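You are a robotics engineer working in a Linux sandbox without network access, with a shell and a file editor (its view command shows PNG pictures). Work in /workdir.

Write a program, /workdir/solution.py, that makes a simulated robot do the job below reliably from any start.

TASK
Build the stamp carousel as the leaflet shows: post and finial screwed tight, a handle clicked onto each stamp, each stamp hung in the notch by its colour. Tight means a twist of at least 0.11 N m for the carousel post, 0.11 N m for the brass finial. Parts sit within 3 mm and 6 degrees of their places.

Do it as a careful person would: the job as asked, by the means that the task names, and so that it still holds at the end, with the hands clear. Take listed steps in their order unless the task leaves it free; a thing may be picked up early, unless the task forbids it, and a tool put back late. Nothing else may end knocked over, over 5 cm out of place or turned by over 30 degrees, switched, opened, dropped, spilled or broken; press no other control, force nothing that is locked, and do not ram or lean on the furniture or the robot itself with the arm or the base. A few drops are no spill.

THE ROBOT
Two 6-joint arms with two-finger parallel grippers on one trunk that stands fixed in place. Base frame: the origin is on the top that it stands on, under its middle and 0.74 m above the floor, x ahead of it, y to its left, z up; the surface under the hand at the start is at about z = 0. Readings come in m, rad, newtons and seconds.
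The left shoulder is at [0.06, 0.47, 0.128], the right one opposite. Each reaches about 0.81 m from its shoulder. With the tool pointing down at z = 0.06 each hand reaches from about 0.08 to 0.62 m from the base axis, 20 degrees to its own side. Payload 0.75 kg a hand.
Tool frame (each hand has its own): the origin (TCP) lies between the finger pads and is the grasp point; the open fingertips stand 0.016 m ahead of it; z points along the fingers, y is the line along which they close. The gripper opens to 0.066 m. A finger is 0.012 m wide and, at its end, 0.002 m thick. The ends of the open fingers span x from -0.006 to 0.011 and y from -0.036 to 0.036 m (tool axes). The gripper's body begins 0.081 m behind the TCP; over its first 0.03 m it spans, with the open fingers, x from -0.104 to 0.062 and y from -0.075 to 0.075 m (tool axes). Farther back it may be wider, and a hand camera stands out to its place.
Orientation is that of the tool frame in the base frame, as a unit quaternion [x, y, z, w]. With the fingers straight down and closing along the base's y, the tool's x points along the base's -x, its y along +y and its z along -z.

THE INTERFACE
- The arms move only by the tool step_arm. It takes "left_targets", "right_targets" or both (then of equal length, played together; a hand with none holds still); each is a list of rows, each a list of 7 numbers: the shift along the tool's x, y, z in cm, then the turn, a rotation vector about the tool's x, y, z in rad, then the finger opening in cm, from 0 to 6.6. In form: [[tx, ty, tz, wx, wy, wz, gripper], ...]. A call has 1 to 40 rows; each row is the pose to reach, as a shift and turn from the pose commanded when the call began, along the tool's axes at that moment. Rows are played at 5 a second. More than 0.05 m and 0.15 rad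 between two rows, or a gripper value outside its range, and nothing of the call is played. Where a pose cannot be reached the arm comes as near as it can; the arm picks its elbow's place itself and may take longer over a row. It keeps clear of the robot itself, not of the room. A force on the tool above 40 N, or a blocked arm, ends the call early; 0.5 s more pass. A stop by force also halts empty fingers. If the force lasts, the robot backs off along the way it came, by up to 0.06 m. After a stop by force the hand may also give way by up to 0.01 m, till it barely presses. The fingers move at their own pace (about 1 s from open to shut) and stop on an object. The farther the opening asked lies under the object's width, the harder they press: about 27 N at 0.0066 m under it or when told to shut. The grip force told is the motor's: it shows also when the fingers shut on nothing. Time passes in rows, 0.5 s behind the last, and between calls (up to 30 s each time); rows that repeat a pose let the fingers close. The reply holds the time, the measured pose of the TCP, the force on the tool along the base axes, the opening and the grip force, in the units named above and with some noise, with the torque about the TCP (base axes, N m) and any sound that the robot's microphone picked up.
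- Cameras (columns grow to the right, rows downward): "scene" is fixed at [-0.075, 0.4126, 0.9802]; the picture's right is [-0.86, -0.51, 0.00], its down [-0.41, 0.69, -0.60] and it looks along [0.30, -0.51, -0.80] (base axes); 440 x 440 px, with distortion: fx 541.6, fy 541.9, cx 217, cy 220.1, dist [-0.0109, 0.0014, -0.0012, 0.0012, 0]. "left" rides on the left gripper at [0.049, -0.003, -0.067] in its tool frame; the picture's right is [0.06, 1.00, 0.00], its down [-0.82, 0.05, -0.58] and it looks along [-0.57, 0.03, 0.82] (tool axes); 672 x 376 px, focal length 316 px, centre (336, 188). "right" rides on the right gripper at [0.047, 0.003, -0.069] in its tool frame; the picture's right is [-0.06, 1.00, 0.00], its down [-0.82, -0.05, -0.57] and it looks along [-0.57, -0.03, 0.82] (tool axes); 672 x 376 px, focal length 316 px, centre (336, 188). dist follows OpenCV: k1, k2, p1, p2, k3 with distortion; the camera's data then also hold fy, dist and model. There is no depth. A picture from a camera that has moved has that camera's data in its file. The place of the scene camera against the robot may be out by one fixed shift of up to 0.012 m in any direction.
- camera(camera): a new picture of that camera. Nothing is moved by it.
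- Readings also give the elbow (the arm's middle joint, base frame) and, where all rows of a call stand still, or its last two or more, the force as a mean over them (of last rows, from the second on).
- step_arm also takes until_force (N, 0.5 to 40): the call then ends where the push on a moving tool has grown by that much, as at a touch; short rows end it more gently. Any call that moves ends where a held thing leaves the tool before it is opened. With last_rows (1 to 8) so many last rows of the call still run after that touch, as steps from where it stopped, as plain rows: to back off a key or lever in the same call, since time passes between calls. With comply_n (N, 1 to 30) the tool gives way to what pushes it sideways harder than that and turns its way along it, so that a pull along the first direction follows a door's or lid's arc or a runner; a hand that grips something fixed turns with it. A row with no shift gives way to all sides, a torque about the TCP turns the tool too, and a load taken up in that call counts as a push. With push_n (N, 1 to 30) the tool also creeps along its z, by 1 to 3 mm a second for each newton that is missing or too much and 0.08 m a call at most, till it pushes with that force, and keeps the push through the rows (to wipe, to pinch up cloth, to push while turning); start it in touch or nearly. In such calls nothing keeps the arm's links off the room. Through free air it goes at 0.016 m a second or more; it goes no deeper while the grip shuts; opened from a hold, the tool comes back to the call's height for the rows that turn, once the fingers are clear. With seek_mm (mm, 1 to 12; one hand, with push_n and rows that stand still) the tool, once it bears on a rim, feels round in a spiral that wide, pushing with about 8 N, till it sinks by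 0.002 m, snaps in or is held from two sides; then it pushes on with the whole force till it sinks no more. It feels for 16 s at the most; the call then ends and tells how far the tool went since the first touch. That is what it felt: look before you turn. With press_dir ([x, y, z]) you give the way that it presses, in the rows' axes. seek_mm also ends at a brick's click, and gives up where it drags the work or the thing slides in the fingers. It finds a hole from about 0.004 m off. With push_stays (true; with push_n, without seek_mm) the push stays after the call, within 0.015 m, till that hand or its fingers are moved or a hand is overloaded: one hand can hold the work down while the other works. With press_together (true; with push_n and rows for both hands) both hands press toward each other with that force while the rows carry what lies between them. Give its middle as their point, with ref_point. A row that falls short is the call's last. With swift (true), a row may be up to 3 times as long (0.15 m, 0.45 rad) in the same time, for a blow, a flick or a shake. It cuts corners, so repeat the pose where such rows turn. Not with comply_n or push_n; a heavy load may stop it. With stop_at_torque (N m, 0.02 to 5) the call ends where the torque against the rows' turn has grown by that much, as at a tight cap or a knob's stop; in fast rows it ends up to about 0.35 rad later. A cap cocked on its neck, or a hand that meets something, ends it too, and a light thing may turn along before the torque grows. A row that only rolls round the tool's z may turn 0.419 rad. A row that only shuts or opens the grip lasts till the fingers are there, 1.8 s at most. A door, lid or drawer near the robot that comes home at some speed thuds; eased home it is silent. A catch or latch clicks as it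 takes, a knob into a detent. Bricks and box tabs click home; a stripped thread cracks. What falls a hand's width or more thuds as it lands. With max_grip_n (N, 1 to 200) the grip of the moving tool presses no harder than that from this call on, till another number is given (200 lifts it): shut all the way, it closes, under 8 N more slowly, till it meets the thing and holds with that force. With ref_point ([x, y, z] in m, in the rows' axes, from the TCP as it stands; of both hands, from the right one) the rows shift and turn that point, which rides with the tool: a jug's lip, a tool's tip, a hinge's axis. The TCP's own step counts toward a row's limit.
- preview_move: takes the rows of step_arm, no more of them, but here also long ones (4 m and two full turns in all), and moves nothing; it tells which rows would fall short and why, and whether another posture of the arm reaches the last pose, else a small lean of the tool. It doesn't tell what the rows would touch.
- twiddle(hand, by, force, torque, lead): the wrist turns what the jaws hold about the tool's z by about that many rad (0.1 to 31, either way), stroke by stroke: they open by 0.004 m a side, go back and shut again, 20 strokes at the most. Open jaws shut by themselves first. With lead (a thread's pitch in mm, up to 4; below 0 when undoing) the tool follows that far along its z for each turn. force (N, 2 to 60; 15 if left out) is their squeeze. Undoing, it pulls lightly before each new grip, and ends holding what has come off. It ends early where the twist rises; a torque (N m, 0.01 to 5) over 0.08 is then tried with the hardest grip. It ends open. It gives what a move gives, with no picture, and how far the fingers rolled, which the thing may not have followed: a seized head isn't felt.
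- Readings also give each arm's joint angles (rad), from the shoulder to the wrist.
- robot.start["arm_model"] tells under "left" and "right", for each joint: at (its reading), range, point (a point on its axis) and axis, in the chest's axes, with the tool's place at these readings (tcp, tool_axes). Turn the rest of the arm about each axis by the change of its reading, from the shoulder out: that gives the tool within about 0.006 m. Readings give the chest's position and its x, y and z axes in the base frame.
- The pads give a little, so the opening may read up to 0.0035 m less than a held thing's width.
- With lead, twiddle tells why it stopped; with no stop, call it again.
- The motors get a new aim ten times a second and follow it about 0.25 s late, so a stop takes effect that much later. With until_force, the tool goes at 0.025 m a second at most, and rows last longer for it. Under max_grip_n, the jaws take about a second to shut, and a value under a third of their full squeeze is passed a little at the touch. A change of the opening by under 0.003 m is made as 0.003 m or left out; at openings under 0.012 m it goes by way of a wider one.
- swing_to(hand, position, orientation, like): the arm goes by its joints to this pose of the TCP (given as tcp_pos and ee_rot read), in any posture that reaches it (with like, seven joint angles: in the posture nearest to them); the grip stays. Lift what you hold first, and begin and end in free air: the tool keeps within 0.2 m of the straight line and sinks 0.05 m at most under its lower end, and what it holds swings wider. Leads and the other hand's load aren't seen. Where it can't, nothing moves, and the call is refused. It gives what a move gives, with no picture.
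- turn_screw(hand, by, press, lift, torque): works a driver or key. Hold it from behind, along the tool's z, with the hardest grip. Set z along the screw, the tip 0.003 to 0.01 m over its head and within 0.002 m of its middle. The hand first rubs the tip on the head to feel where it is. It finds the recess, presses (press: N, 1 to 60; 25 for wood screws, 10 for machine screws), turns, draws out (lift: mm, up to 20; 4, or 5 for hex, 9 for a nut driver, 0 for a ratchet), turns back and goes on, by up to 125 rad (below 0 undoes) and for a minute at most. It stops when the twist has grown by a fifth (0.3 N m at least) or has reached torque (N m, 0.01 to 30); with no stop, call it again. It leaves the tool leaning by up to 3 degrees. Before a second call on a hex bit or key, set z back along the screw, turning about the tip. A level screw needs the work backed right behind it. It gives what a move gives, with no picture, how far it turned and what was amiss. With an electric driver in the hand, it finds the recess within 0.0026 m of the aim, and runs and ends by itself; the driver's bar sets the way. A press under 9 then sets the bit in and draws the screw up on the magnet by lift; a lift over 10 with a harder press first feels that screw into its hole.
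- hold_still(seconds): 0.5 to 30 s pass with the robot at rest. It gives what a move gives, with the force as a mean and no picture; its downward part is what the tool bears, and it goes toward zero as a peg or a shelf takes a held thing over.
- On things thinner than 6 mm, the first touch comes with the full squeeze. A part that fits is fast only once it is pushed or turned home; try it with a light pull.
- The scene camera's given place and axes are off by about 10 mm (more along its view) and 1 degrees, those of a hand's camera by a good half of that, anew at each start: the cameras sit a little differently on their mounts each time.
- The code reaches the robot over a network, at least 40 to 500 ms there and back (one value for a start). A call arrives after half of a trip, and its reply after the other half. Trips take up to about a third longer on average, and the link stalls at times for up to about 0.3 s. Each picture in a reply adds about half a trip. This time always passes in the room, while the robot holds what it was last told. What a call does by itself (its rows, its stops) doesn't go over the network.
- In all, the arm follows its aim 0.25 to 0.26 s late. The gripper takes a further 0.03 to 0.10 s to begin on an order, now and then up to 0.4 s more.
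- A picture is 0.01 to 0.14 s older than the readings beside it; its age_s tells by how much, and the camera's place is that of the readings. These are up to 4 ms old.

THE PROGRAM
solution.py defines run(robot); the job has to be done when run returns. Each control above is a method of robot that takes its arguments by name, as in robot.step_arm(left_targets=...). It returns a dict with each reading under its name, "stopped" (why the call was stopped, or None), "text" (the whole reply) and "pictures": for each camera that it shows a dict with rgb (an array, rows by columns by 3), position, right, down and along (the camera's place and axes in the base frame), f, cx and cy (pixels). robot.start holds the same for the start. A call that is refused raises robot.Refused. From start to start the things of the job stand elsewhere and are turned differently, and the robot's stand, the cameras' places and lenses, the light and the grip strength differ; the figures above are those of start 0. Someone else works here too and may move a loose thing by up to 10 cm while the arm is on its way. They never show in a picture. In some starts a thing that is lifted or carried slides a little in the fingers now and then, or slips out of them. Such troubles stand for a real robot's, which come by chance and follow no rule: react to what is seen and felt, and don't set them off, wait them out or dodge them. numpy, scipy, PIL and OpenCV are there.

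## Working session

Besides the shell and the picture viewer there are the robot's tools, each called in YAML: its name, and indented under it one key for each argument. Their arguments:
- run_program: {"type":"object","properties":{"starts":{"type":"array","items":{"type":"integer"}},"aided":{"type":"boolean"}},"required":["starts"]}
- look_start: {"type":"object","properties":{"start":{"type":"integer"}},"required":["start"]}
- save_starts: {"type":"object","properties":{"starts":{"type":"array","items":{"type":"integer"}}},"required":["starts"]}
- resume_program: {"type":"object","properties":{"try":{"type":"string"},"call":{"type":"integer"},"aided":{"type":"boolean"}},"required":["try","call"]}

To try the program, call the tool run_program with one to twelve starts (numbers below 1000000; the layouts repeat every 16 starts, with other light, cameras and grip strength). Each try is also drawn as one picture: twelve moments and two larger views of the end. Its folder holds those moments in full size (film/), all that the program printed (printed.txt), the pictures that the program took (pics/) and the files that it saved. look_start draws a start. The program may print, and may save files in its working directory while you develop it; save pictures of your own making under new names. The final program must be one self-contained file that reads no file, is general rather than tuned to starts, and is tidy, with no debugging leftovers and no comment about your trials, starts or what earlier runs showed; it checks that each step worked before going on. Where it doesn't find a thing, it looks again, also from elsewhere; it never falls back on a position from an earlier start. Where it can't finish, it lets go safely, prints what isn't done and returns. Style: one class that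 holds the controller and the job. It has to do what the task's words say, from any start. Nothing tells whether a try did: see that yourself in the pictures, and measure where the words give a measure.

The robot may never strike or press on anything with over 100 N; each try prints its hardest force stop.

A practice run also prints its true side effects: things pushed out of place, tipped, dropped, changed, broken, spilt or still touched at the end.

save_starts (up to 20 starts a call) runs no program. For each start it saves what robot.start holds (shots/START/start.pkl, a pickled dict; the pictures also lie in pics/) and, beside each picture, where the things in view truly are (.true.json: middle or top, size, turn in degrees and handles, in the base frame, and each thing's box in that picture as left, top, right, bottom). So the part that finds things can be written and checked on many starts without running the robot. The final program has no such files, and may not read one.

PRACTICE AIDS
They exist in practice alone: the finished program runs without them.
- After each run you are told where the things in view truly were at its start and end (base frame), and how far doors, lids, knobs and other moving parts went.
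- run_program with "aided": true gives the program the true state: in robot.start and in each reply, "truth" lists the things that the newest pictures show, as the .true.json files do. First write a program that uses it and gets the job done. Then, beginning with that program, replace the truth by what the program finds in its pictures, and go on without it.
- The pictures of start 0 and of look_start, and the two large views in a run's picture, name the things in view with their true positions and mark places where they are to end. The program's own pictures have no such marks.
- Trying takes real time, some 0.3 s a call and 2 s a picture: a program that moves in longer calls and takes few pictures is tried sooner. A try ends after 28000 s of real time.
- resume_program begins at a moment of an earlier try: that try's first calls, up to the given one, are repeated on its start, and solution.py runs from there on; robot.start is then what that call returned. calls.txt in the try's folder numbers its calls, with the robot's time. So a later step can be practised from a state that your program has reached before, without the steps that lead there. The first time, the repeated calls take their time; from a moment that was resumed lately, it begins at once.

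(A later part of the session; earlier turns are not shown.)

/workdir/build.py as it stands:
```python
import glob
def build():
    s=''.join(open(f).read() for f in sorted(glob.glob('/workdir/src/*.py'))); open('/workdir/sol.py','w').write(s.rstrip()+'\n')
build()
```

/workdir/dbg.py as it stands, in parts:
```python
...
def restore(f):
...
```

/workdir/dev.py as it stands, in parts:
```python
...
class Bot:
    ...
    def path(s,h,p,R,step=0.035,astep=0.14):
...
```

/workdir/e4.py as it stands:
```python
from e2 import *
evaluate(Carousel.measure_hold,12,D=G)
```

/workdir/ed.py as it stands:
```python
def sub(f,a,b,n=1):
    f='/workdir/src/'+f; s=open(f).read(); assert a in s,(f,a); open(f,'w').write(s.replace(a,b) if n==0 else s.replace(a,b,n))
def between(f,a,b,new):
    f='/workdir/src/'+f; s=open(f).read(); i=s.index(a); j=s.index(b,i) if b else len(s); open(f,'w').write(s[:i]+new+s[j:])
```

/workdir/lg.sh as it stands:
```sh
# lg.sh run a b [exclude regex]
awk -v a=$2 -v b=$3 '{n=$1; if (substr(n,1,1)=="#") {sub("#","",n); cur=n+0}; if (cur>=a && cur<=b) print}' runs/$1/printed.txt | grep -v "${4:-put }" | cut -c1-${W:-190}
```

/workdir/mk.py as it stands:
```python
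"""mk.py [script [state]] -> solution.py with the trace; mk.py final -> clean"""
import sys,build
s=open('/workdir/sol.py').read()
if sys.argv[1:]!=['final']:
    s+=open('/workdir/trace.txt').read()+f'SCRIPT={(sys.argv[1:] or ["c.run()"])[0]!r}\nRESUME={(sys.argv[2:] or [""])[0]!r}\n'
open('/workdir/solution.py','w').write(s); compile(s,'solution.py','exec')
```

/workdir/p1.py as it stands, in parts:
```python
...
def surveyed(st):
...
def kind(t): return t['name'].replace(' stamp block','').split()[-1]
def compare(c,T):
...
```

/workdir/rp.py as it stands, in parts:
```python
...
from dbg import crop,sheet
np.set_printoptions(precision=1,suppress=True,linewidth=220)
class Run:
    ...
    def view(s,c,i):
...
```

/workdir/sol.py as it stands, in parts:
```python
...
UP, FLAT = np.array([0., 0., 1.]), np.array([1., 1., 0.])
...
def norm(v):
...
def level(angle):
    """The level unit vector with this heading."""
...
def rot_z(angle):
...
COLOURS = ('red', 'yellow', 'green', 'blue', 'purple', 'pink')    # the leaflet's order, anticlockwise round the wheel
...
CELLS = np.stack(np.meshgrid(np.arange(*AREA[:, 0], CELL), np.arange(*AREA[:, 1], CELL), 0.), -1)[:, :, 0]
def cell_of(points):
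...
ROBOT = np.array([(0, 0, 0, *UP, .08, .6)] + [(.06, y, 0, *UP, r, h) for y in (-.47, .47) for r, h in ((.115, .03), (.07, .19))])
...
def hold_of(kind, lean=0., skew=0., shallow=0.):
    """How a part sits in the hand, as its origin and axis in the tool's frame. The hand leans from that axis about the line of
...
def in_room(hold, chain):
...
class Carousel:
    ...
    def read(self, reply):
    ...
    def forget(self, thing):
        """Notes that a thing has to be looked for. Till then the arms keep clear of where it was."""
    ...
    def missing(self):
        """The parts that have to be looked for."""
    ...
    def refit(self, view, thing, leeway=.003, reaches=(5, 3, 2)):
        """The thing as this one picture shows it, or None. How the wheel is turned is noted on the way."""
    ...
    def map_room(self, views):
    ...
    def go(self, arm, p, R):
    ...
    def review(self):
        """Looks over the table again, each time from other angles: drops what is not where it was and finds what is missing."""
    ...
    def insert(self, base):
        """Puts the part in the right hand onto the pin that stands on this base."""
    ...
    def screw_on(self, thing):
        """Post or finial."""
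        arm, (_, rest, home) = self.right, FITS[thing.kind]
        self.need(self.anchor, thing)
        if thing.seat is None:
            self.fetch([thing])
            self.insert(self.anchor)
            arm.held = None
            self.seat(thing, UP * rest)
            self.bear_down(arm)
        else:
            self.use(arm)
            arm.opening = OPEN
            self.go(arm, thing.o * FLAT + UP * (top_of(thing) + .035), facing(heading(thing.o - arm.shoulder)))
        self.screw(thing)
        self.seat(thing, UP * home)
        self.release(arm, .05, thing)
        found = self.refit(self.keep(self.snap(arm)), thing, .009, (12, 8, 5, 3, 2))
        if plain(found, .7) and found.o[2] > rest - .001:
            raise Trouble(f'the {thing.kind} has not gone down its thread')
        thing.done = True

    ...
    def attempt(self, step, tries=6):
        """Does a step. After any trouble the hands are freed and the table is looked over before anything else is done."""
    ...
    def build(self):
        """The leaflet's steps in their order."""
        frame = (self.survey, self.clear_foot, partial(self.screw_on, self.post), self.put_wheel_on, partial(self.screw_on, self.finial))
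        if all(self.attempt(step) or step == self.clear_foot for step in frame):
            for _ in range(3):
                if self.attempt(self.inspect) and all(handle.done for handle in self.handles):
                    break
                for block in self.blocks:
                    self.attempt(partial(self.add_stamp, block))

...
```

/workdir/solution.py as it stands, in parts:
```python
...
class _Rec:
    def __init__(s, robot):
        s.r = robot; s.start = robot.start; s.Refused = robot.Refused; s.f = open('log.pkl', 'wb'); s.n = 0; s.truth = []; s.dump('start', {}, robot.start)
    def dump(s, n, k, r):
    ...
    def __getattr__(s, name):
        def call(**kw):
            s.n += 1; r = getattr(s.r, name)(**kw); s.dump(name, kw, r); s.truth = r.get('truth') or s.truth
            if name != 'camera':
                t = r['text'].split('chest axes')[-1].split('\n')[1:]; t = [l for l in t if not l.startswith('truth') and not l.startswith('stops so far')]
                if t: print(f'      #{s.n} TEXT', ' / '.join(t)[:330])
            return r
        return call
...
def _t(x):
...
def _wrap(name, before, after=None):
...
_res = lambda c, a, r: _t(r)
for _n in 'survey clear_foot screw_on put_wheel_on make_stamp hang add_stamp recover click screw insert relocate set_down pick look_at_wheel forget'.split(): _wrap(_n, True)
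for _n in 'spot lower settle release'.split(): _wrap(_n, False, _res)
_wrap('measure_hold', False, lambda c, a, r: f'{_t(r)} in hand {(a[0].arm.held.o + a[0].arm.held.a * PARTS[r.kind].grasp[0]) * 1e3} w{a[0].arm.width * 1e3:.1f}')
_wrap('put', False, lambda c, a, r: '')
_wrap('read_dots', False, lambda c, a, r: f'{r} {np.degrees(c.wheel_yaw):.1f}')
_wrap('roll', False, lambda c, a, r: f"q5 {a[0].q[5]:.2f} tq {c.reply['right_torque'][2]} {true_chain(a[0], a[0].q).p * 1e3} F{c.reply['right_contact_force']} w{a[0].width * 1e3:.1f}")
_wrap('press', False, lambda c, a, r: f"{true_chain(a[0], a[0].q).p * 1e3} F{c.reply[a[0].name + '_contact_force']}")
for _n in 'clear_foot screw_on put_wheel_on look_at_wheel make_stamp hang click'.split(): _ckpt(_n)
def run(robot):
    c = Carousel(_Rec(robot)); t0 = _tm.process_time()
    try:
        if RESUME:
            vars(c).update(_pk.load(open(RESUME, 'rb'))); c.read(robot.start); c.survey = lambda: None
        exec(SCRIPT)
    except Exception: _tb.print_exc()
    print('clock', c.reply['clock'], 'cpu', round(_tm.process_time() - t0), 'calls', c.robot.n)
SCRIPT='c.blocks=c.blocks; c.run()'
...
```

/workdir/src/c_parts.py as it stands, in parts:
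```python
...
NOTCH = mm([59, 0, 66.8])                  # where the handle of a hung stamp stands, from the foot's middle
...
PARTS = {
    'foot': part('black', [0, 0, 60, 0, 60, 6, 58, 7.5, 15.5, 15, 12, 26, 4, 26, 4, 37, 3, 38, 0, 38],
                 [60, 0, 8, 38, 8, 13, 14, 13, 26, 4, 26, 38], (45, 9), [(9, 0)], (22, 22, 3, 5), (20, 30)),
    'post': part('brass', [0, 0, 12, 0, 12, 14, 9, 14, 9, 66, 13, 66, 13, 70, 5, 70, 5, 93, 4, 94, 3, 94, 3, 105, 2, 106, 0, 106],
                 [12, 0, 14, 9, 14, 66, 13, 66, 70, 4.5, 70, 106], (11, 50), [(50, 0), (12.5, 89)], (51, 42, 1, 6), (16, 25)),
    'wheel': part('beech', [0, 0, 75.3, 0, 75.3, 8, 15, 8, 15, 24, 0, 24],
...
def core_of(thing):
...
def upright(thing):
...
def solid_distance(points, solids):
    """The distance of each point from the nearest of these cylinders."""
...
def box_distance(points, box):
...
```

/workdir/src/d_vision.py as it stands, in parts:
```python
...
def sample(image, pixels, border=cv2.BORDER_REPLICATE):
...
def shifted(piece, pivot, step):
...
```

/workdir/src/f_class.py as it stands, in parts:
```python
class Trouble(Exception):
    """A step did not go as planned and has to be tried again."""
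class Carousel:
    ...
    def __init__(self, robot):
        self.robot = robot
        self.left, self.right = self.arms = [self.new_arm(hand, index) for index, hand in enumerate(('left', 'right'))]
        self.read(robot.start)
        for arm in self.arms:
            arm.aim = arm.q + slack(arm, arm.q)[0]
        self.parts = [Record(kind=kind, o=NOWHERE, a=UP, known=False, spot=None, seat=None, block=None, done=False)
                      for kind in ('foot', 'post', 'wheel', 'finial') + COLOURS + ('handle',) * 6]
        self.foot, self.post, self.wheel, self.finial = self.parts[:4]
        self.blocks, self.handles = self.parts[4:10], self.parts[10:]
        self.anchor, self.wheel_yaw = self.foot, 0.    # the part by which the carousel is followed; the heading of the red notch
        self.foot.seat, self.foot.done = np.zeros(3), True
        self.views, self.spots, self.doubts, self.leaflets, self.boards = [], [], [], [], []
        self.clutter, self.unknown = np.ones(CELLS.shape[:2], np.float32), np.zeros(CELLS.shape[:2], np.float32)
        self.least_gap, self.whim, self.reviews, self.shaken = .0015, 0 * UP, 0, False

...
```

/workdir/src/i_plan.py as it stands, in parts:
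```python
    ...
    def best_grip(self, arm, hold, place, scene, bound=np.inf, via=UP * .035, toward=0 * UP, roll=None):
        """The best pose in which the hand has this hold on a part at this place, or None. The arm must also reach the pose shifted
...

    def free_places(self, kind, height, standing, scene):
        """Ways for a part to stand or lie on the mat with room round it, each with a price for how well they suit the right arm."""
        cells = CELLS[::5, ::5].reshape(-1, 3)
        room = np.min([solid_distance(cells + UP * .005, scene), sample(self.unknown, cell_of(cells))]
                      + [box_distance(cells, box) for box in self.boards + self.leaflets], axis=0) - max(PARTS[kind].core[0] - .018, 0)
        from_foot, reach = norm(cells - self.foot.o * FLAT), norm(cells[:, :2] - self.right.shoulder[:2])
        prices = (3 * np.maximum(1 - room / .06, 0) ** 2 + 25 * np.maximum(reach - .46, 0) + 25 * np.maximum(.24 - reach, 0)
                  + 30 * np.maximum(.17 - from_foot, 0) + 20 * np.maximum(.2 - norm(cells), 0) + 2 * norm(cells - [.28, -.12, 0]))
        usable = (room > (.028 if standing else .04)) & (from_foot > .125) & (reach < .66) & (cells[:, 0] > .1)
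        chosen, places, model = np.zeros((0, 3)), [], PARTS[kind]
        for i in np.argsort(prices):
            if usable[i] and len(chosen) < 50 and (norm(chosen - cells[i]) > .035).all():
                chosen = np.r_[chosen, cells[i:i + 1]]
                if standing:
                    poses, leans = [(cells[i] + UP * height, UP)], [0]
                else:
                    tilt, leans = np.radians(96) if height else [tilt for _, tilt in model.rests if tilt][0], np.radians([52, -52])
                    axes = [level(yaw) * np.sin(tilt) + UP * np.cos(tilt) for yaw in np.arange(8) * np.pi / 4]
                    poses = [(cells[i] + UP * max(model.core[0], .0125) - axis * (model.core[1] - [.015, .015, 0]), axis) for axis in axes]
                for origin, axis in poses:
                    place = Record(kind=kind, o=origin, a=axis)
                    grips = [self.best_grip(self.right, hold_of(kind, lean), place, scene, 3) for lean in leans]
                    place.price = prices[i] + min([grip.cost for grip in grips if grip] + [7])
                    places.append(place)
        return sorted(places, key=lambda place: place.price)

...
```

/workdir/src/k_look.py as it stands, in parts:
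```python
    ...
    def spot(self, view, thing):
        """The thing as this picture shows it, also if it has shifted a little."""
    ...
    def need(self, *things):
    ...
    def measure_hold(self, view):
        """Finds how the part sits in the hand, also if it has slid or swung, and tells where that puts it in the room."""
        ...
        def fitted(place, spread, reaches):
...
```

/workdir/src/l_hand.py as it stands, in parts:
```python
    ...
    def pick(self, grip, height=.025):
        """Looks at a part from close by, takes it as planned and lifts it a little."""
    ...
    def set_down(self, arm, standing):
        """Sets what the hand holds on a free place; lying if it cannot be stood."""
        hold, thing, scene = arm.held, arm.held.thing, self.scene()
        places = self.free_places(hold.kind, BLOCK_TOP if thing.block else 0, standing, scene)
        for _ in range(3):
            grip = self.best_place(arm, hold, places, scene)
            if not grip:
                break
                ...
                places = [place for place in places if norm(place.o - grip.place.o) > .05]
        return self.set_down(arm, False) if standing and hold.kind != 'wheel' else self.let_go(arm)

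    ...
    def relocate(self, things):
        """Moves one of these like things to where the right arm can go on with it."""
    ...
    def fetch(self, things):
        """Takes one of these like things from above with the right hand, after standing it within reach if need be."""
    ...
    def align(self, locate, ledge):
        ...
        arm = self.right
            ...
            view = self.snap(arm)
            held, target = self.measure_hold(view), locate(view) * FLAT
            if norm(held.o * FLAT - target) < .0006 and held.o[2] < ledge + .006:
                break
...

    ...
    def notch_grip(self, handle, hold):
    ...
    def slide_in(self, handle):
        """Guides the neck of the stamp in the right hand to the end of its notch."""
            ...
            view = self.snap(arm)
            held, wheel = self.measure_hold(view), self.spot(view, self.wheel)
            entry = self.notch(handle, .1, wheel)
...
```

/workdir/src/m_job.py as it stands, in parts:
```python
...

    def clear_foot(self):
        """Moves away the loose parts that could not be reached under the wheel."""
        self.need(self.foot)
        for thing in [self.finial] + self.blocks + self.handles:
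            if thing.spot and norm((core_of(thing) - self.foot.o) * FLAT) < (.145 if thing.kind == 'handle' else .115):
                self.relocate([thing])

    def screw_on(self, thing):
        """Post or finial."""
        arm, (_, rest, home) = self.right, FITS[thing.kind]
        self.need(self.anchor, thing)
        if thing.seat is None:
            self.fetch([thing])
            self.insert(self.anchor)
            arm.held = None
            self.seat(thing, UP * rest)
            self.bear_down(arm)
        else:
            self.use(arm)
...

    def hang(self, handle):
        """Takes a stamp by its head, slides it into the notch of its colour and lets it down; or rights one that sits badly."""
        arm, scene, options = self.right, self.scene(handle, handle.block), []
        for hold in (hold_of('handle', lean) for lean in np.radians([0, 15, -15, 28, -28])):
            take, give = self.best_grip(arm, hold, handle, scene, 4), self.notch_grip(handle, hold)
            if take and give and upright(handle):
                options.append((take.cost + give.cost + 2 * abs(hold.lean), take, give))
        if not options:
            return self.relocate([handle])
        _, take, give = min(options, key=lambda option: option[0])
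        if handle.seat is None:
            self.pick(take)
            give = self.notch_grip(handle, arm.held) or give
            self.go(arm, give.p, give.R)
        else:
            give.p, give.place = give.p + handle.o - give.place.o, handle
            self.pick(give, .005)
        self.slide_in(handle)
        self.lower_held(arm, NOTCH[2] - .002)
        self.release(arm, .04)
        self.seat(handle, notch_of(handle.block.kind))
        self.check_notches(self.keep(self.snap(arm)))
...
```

View /workdir/v/m.png

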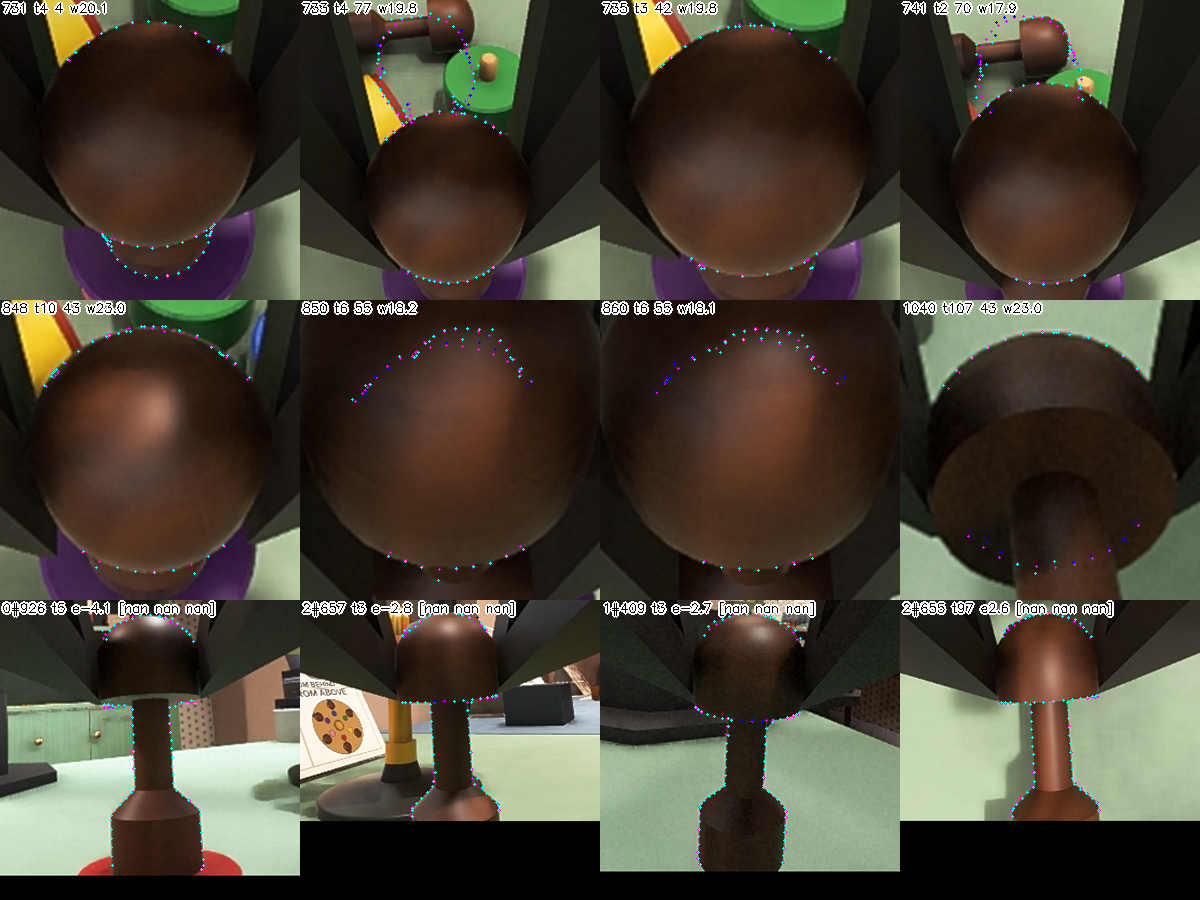

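```bash
cd /workdir && export OMP_NUM_THREADS=1; cat > /tmp/e.py <<'E'
from ed import *
between('k_look.py',"            starts = [shifted(expected","        return in_room(hold, chain)",'''            starts = [shifted(expected, chain.p, np.r_[UP * slide, chain.R[:, 1] * swing])
                      for slide in (0, -.005, -.01, .007, .014) for swing in (0, .3, -.3, .6, -.6, 1, -1, 1.4, -1.4)]
            tries = (fitted(start, [.004, .001, .005, .03, .2, .1], (20, 12, 7, 4, 2, 2)) for start in starts)
            slid = max((result for result in tries if result and result.sharp.mean() > .65), default=None,
                       key=lambda result: (result.sharp - .4).sum() * (1 - .15 * norm(result.a - expected.a)))
            if slid and (not found or (slid.sharp - .4).sum() > 1.1 * (found.sharp - .4).sum()):
                found, hold.first = slid, Record(kind=hold.kind, o=(slid.o - chain.p) @ chain.R, a=slid.a @ chain.R)
        hold.seen = bool(found and found.sharp.mean() > .4)
        if hold.seen:
            hold.o, hold.a = (found.o - chain.p) @ chain.R, found.a @ chain.R
''')
E
python3 /tmp/e.py; python3 build.py; python3 e4.py; python3 e7.py | tail -2; python3 e3.py | head -40
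```

```text
n229 tilt rms 0.82 >2.5: 4  xy med 0.60 >1.5: 6/121 z mean 1.07 sd 0.96 >2: 9 cpu 0.070
n43 tilt rms 31.98 >2.5: 28  xy med 1.94 >1.5: 15/29 z mean 6.32 sd 4.95 >2: 21 cpu 0.421
0 771 green 30 31 | 0 773 green 67 68 | 0 1056 None 166 49 | 0 1071 None 72 69 | 2 421 None 70 66 | 2 515 None 1 1 | 2 634 purple 50 52 | 2 727 None 1 1 | 2 729 None 1 2 | 2 731 None 4 4 | 2 733 None 4 4 | 2 735 None 3 4 | 2 739 None 1 7 | 2 741 None 2 15 | 2 743 None 2 15 | 2 745 None 2 14 | 2 754 None 2 14 | 2 764 None 2 14 | 2 774 None 2 14 | 2 785 None 2 14 | 2 793 None 2 14 | 2 804 None 2 14 | 2 815 None 2 69 | 2 825 None 2 14 | 2 844 None 1 2 | 2 846 None 5 6 | 2 848 None 10 43 | 2 850 None 6 64 | 2 852 None 5 64 | 2 856 None 5 4 | 2 858 None 6 62 | 2 860 None 6 61 | 2 862 None 6 61 | 2 872 None 5 61 | 2 882 None 6 61 | 2 894 None 5 60 | 2 904 None 6 60 | 2 912 None 6 61 | 2 923 None 6 61 | 2 933 None 6 60 | 2 958 None 1 1 | 2 960 None 1 1 | 2 963 None 1 1 | 4 1040 blue 107 1 | Traceback (most recent call last):
  File "/workdir/e3.py", line 7, in <module>
    if d['n']%3==0 or not last or d['n']-last>12: print(d['run'][-1],d['n'],'hold',r and f"{(r.o+r.a*.012-t['centre'])*1e3} old {(d['result'].o+UP*.012-t['centre'])*1e3} tilt {np.degrees(np.arccos(r.a[2])):.1f}/{t['tilt']} yaw {wrap(r.yaw-np.radians(t['yaw']-90))*57.3:.1f} s{r.score:.2f} v{r.shown:.1f} inhand {(r.o+r.a*.017-v.chain.p)@v.chain.R*1e3}")
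                                                                                                                                                                                                                                    ^^^^
NameError: name 'wrap' is not defined
```

```bash
cd /workdir && export OMP_NUM_THREADS=1; cat > /tmp/e.py <<'E'
from ed import *
sub('c_parts.py',"(45, 9), [(9, 0)], (22, 22, 3, 5), (20, 30))","(45, 9), [(9, 0)], (33.5, 33.5, 3, 5), (3.5, 10))")
sub('f_class.py',"        self.foot.seat, self.foot.done = np.zeros(3), True\n","        self.foot.seat, self.foot.done, self.site = np.zeros(3), True, None    # site: where the foot is to be moved to\n")
between('i_plan.py',"    def free_places(self","        prices = (3 * np.maximum",'''    def suits(self, site, radius=.1):
        """Whether the right arm can work on a carousel that stands here: over its axis, and this far out all round it."""
        places = [(site + UP * height, (0,)) for height in (.026, .095)]
        places += [(site + level(angle) * radius + UP * NOTCH[2], (0, .26, -.26)) for angle in np.arange(12) * np.pi / 6]
        return all(any(self.best_grip(self.right, hold_of('handle', lean), Record(o=origin, a=UP), ROBOT, 3) for lean in leans)
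                   for origin, leans in places)

    def room_at(self, cells, scene):
        return np.min([solid_distance(cells + UP * .005, scene), sample(self.unknown, cell_of(cells))]
                      + [box_distance(cells, box) for box in self.boards + self.leaflets], axis=0)

    def free_places(self, kind, height, standing, scene):
        """Ways for a part to stand or lie on the mat with room round it, each with a price for how well they suit the right arm."""
        cells, site = CELLS[::5, ::5].reshape(-1, 3), self.foot.o * FLAT if self.site is None else self.site
        if kind == 'foot':
            return [Record(kind=kind, o=site, a=UP, price=0)]
        room = self.room_at(cells, scene) - max(PARTS[kind].core[0] - .018, 0)
        from_foot, reach = norm(cells - site) - .06 * (kind == 'wheel'), norm(cells[:, :2] - self.right.shoulder[:2])
''')
sub('l_hand.py',"if standing and hold.kind != 'wheel' else","if standing and hold.kind not in ('foot', 'wheel') else")
between('m_job.py',"    def clear_foot(self)","    def screw_on(self",'''    def clear_foot(self):
        """Moves away the loose parts that could not be reached under the wheel; and the foot, if it stands out of reach."""
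        self.need(self.foot)
        small, self.site = [self.post, self.finial] + self.blocks + self.handles, None
        if not self.suits(self.foot.o * FLAT):
            cells = CELLS[::5, ::5].reshape(-1, 3)
            cells = cells[self.room_at(cells, self.scene(self.foot, *small)) > .08]
            prices = norm(cells - self.foot.o) + sum(.02 * (norm(cells - thing.o) < .12) for thing in small)
            self.site = next((site for site in cells[np.argsort(prices)] if self.suits(site, .12)), None)
        for thing in small:
            least = .145 if thing.kind == 'handle' else .115 if thing is not self.post else .09 * (self.site is not None)
            if thing.spot and norm((core_of(thing) - (self.foot.o if self.site is None else self.site)) * FLAT) < least:
                self.relocate([thing])
        if self.site is not None:
            self.relocate([self.foot])
            self.site = None

''')
sub('m_job.py',"""        if thing.seat is None:
            self.fetch([thing])""","""        if thing.seat is None:
            if thing is self.post and not self.suits(self.foot.o * FLAT):
                self.clear_foot()
            self.fetch([thing])""")
sub('l_hand.py',"""            held, target = self.measure_hold(view), locate(view) * FLAT
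""","""            held, target = self.check_hold(view), locate(view) * FLAT
""")
sub('l_hand.py',"held, wheel = self.measure_hold(view), self.spot(view, self.wheel)","held, wheel = self.check_hold(view), self.spot(view, self.wheel)")
sub('k_look.py',"""        return in_room(hold, chain)
""",'''        return in_room(hold, chain)

    def check_hold(self, view):
        """The same, for work that cannot go on by a guess."""
        held = self.measure_hold(view)
        if not view.arm.held.seen:
            raise Trouble(f'the {held.kind} cannot be made out in the hand')
        return held
''')
between('m_job.py',"    def hang(self, handle)","        self.slide_in(handle)",'''    def hang(self, handle):
        """Takes a stamp by its head, slides it into the notch of its colour and lets it down; or rights one that sits badly."""
        arm, scene, options = self.right, self.scene(handle, handle.block), []
        for hold in (hold_of('handle', lean) for lean in np.radians([0, 15, -15, 28, -28])):
            give = self.notch_grip(handle, hold)
            take = give if handle.seat is not None else upright(handle) and self.best_grip(arm, hold, handle, scene, 4)
            if take and give:
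                options.append((take.cost + give.cost + 2 * abs(hold.lean), take, give))
        if not options and handle.seat is None:
            return self.relocate([handle])
        if not options:
            raise Trouble('the notch is out of reach')
        _, take, give = min(options, key=lambda option: option[0])
        if handle.seat is None:
            self.pick(take)
            give = self.notch_grip(handle, arm.held) or give
            self.go(arm, give.p, give.R)
        else:
            take.p, take.place = take.p + handle.o - take.place.o, handle
            self.pick(take, .005)
''')
E
python3 /tmp/e.py; python3 build.py; cat > d10.py <<'E'
from dbg import *
import time
for st in map(int,sys.argv[1:]):
    c,T=restore(f'/tmp/s{st}.pkl'); c.site=None; t0=time.time()
    print(st,c.foot.o,c.suits(c.foot.o*FLAT),c.suits(c.foot.o*FLAT,.12),round(time.time()-t0,2))
    if st in (0,8):
        for y in np.arange(.05,-.5,-.025): print(f'{y:6.3f}',''.join('#' if c.suits(np.array([x,y,0]),.12) else '+' if c.suits(np.array([x,y,0])) else '.' for x in np.arange(.1,.56,.02)))
E
bash pp.sh d10.py
```

```text
0 [ 0.27 -0.18 -0.  ] True True 0.02
 0.050 ........................
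 0.025 ........................
 0.000 .......++...............
-0.025 .......+#++.............
-0.050 ......+#####+...........
-0.075 ......+######++.........
-0.100 .....+#########+........
-0.125 .....+##########++......
-0.150 .....+###########++.....
-0.175 ....+#############+.....
-0.200 ....+##############+....
-0.225 ....+##############+....
-0.250 ...+###############+....
-0.275 ...+###############+....
-0.300 ....+##############+....
-0.325 .....++############+....
-0.350 .......+###########+....
-0.375 ........+###########....
-0.400 ........+##########+....
-0.425 ........+##########++...
-0.450 .........+###########+..
-0.475 .........+############++
1 [ 0.34 -0.21  0.  ] True True 0.01
2 [ 0.42 -0.23 -0.  ] True True 0.01
3 [ 0.35 -0.18 -0.  ] True True 0.01
4 [ 0.25 -0.16 -0.  ] True True 0.02
5 [ 0.37 -0.14  0.  ] True True 0.02
6 [ 0.35 -0.14  0.  ] True True 0.02
7 [ 0.33 -0.15 -0.  ] True True 0.01
8 [ 0.31 -0.25  0.  ] True True 0.01
 0.050 ........................
 0.025 ........................
 0.000 .......++...............
-0.025 .......+#++.............
-0.050 ......+#####+...........
-0.075 ......+######++.........
-0.100 .....+#########+........
-0.125 .....+##########++......
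-0.150 .....+###########++.....
-0.175 ....+#############+.....
-0.200 ....+##############+....
-0.225 ....+##############+....
-0.250 ...+###############+....
-0.275 ...+###############+....
-0.300 ....+##############+....
-0.325 .....++############+....
-0.350 .......+###########+....
-0.375 ........+##########+....
-0.400 ........+##########+....
-0.425 ........+##########+....
-0.450 .........+#########+....
-0.475 .........+#########+....
9 [ 0.3  -0.11 -0.  ] True True 0.01
10 [ 0.39 -0.18  0.  ] True True 0.01
11 [ 0.22 -0.15 -0.  ] True True 0.02
```

```bash
cd /workdir && cat > /tmp/e.py <<'E'
from ed import *
sub('m_job.py',"""        self.need(self.anchor, thing)
        if thing.seat is None:
            if thing is self.post and not self.suits(self.foot.o * FLAT):
                self.clear_foot()
            self.fetch""","""        self.need(self.anchor, thing)
        if thing.seat is None:
            if thing is self.post:
                self.clear_foot()
            self.fetch""")
sub('m_job.py',"        self.need(self.foot)\n        small,","        small,")
sub('m_job.py',"""(self.survey, self.clear_foot, partial(self.screw_on, self.post), self.put_wheel_on, partial(self.screw_on, self.finial))
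        if all(self.attempt(step) or step == self.clear_foot for step in frame):""","""self.survey, partial(self.screw_on, self.post), self.put_wheel_on, partial(self.screw_on, self.finial)
        if all(self.attempt(step) for step in frame):""")
s=open('trace.txt').read()
s=s.replace("np.set_printoptions(precision=1","""_log = open('trace.log', 'w'); _say = print
def print(*a, **k):
    _say(*a, file=_log, flush=True)
    if str(a[0]).startswith(('Trouble', 'Not done', 'The car', 'clock', 'TRUE')): _say(f'#{_R[0].n}', *[str(x)[:400 if str(a[0]) == 'TRUE' else 90] for x in a], flush=True)
_R = []
np.set_printoptions(precision=1""")
s=s.replace("s.dump('start', {}, robot.start)","s.dump('start', {}, robot.start); _R.append(s)")
s=s.replace("t = r['text'].split('chest axes')[-1].split('\\n')[1:]; t =","t = r['text'].split('chest axes')[-1].split('\\n')[1:] + [l for l in r['text'].split('\\n') if 'out of reach' in l]; t =")
s=s.replace("make_stamp hang add_stamp recover click screw insert relocate set_down pick look_at_wheel forget","make_stamp hang add_stamp free_hands review click screw tighten insert thread_wheel slide_in relocate set_down let_go pick inspect forget check_seat")
s=s.replace("""_wrap('read_dots', False, lambda c, a, r: f'{r} {np.degrees(c.wheel_yaw):.1f}')
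""","""def _true(c):
    T = c.robot.truth; w = [t for t in T if 'wheel' in t['name']]; out = []
    for k, colour in enumerate(COLOURS):
        for t in T:
            if w and t['name'] == colour + ' stamp block' and t['centre'][2] > .04:
                d = (np.subtract(t['centre'], w[0]['centre'])) @ rot_z(np.radians(w[0]['yaw'] - 90 + 60 * k)) * 1e3
                out.append(f"{colour[:3]} r{d[0]:.0f} t{d[1]:.0f} z{d[2]:.0f} tilt{t.get('tilt')}")
    return '; '.join(out)
_wrap('check_notches', False, lambda c, a, r: f'yaw {np.degrees(c.wheel_yaw):.1f} ' + ' '.join(f"{h.block.kind[:3]}:{int(h.done)}" + (f"{_t(Record(kind='', o=(core_of(f) - core_of(h)) * FLAT, a=f.a, score=f.score, shown=f.shown))}" if f else '') for h in c.handles if h.seat is not None for f in [c.refit(a[0], h, .008, (10, 6, 3, 2))]) + ' TRUE ' + _true(c))
""")
s=s.replace("w{a[0].arm.width * 1e3:.1f}')","w{a[0].arm.width * 1e3:.1f} {\"\" if a[0].arm.held.seen else \"UNSEEN\"}')")
s=s.replace("'clear_foot screw_on put_wheel_on look_at_wheel make_stamp hang click'","'screw_on put_wheel_on inspect make_stamp hang click free_hands'")
s=s.replace("    except Exception: _tb.print_exc()\n","""    except Exception: _tb.print_exc(); _tb.print_exc(file=_log)
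    if robot.start.get('truth'): c.robot.camera(camera='scene'); print('TRUE', _true(c))
""")
open('trace.txt','w').write(s)
E
python3 /tmp/e.py; sed -i 's#runs/$1/printed.txt#runs/$1/trace.log#' lg.sh; python3 mk.py "c.run()"; python3 - <<'E'
import ast,builtins,sys
src=open('/workdir/sol.py').read(); t=ast.parse(src)
# crude undefined-name and attribute check
import symtable
top=symtable.symtable(src,'sol','exec'); G={s.get_name() for s in top.get_symbols() if s.is_assigned() or s.is_imported() or s.is_namespace()}
used=set()
def walk(s):
    for x in s.get_symbols():
        if x.is_global() and x.is_referenced():
            used.add(x.get_name())
            if x.get_name() not in G and not hasattr(builtins,x.get_name()): print('undefined',x.get_name(),'in',s.get_name())
    for ch in s.get_children(): walk(ch)
walk(top); print('unused globals',G-used-{'run'})
C=[n for n in t.body if isinstance(n,ast.ClassDef) and n.name=='Carousel'][0]; M={f.name for f in C.body if isinstance(f,ast.FunctionDef)}
A=[n for n in ast.walk(C) if isinstance(n,ast.Attribute) and isinstance(n.value,ast.Name) and n.value.id=='self']
S={n.attr for n in A if isinstance(n.ctx,ast.Store)}; L={n.attr for n in A if isinstance(n.ctx,ast.Load)}
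print('missing attrs',L-S-M,'unused',(M|S)-L-{'run','__init__'}); print('long lines',[i+1 for i,l in enumerate(src.split('\n')) if len(l)>145], len(src.split('\n')))
E
```

```text
unused globals set()
missing attrs set() unused set()
long lines [] 1871
```

```bash
cd /workdir && cat > lint.py <<'E'
import ast,builtins,symtable,build
src=open('/workdir/sol.py').read(); t=ast.parse(src)
top=symtable.symtable(src,'sol','exec'); G={s.get_name() for s in top.get_symbols() if s.is_assigned() or s.is_imported() or s.is_namespace()}
used=set()
def walk(s):
    for x in s.get_symbols():
        if x.is_global() and x.is_referenced():
            used.add(x.get_name())
            if x.get_name() not in G and not hasattr(builtins,x.get_name()): print('undefined',x.get_name(),'in',s.get_name())
    for ch in s.get_children(): walk(ch)
walk(top); print('unused globals',G-used-{'run'})
C=[n for n in t.body if isinstance(n,ast.ClassDef) and n.name=='Carousel'][0]; M={f.name for f in C.body if isinstance(f,ast.FunctionDef)}
A=[n for n in ast.walk(C) if isinstance(n,ast.Attribute) and isinstance(n.value,ast.Name) and n.value.id=='self']
S={n.attr for n in A if isinstance(n.ctx,ast.Store)}; L={n.attr for n in A if isinstance(n.ctx,ast.Load)}
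print('missing attrs',L-S-M,'unused',(M|S)-L-{'run','__init__'}); print('long lines',[i+1 for i,l in enumerate(src.split('\n')) if len(l)>145], len(src.split('\n')))
E
cat > /tmp/t.py <<'E'
import sys; sys.path.insert(0,'/workdir')
from p1 import *
c,V,T=surveyed(0); c.map_room(V)
c.tour=lambda twist=0:V
import time; t0=time.time(); c.forget(c.handles[2]); c.forget(c.blocks[1]); c.doubts.append(core_of(c.handles[0])); c.review(); print(time.time()-t0,len(c.missing())); compare(c,T)
E
export OMP_NUM_THREADS=1; python3 /tmp/t.py; python3 mk.py "c.run()"
```

```text
2.7772133350372314 0
   [ 4.69  1.35 -5.66 -1.51] pos 1.4 z+0.0 han 2.0 z+1.0
```

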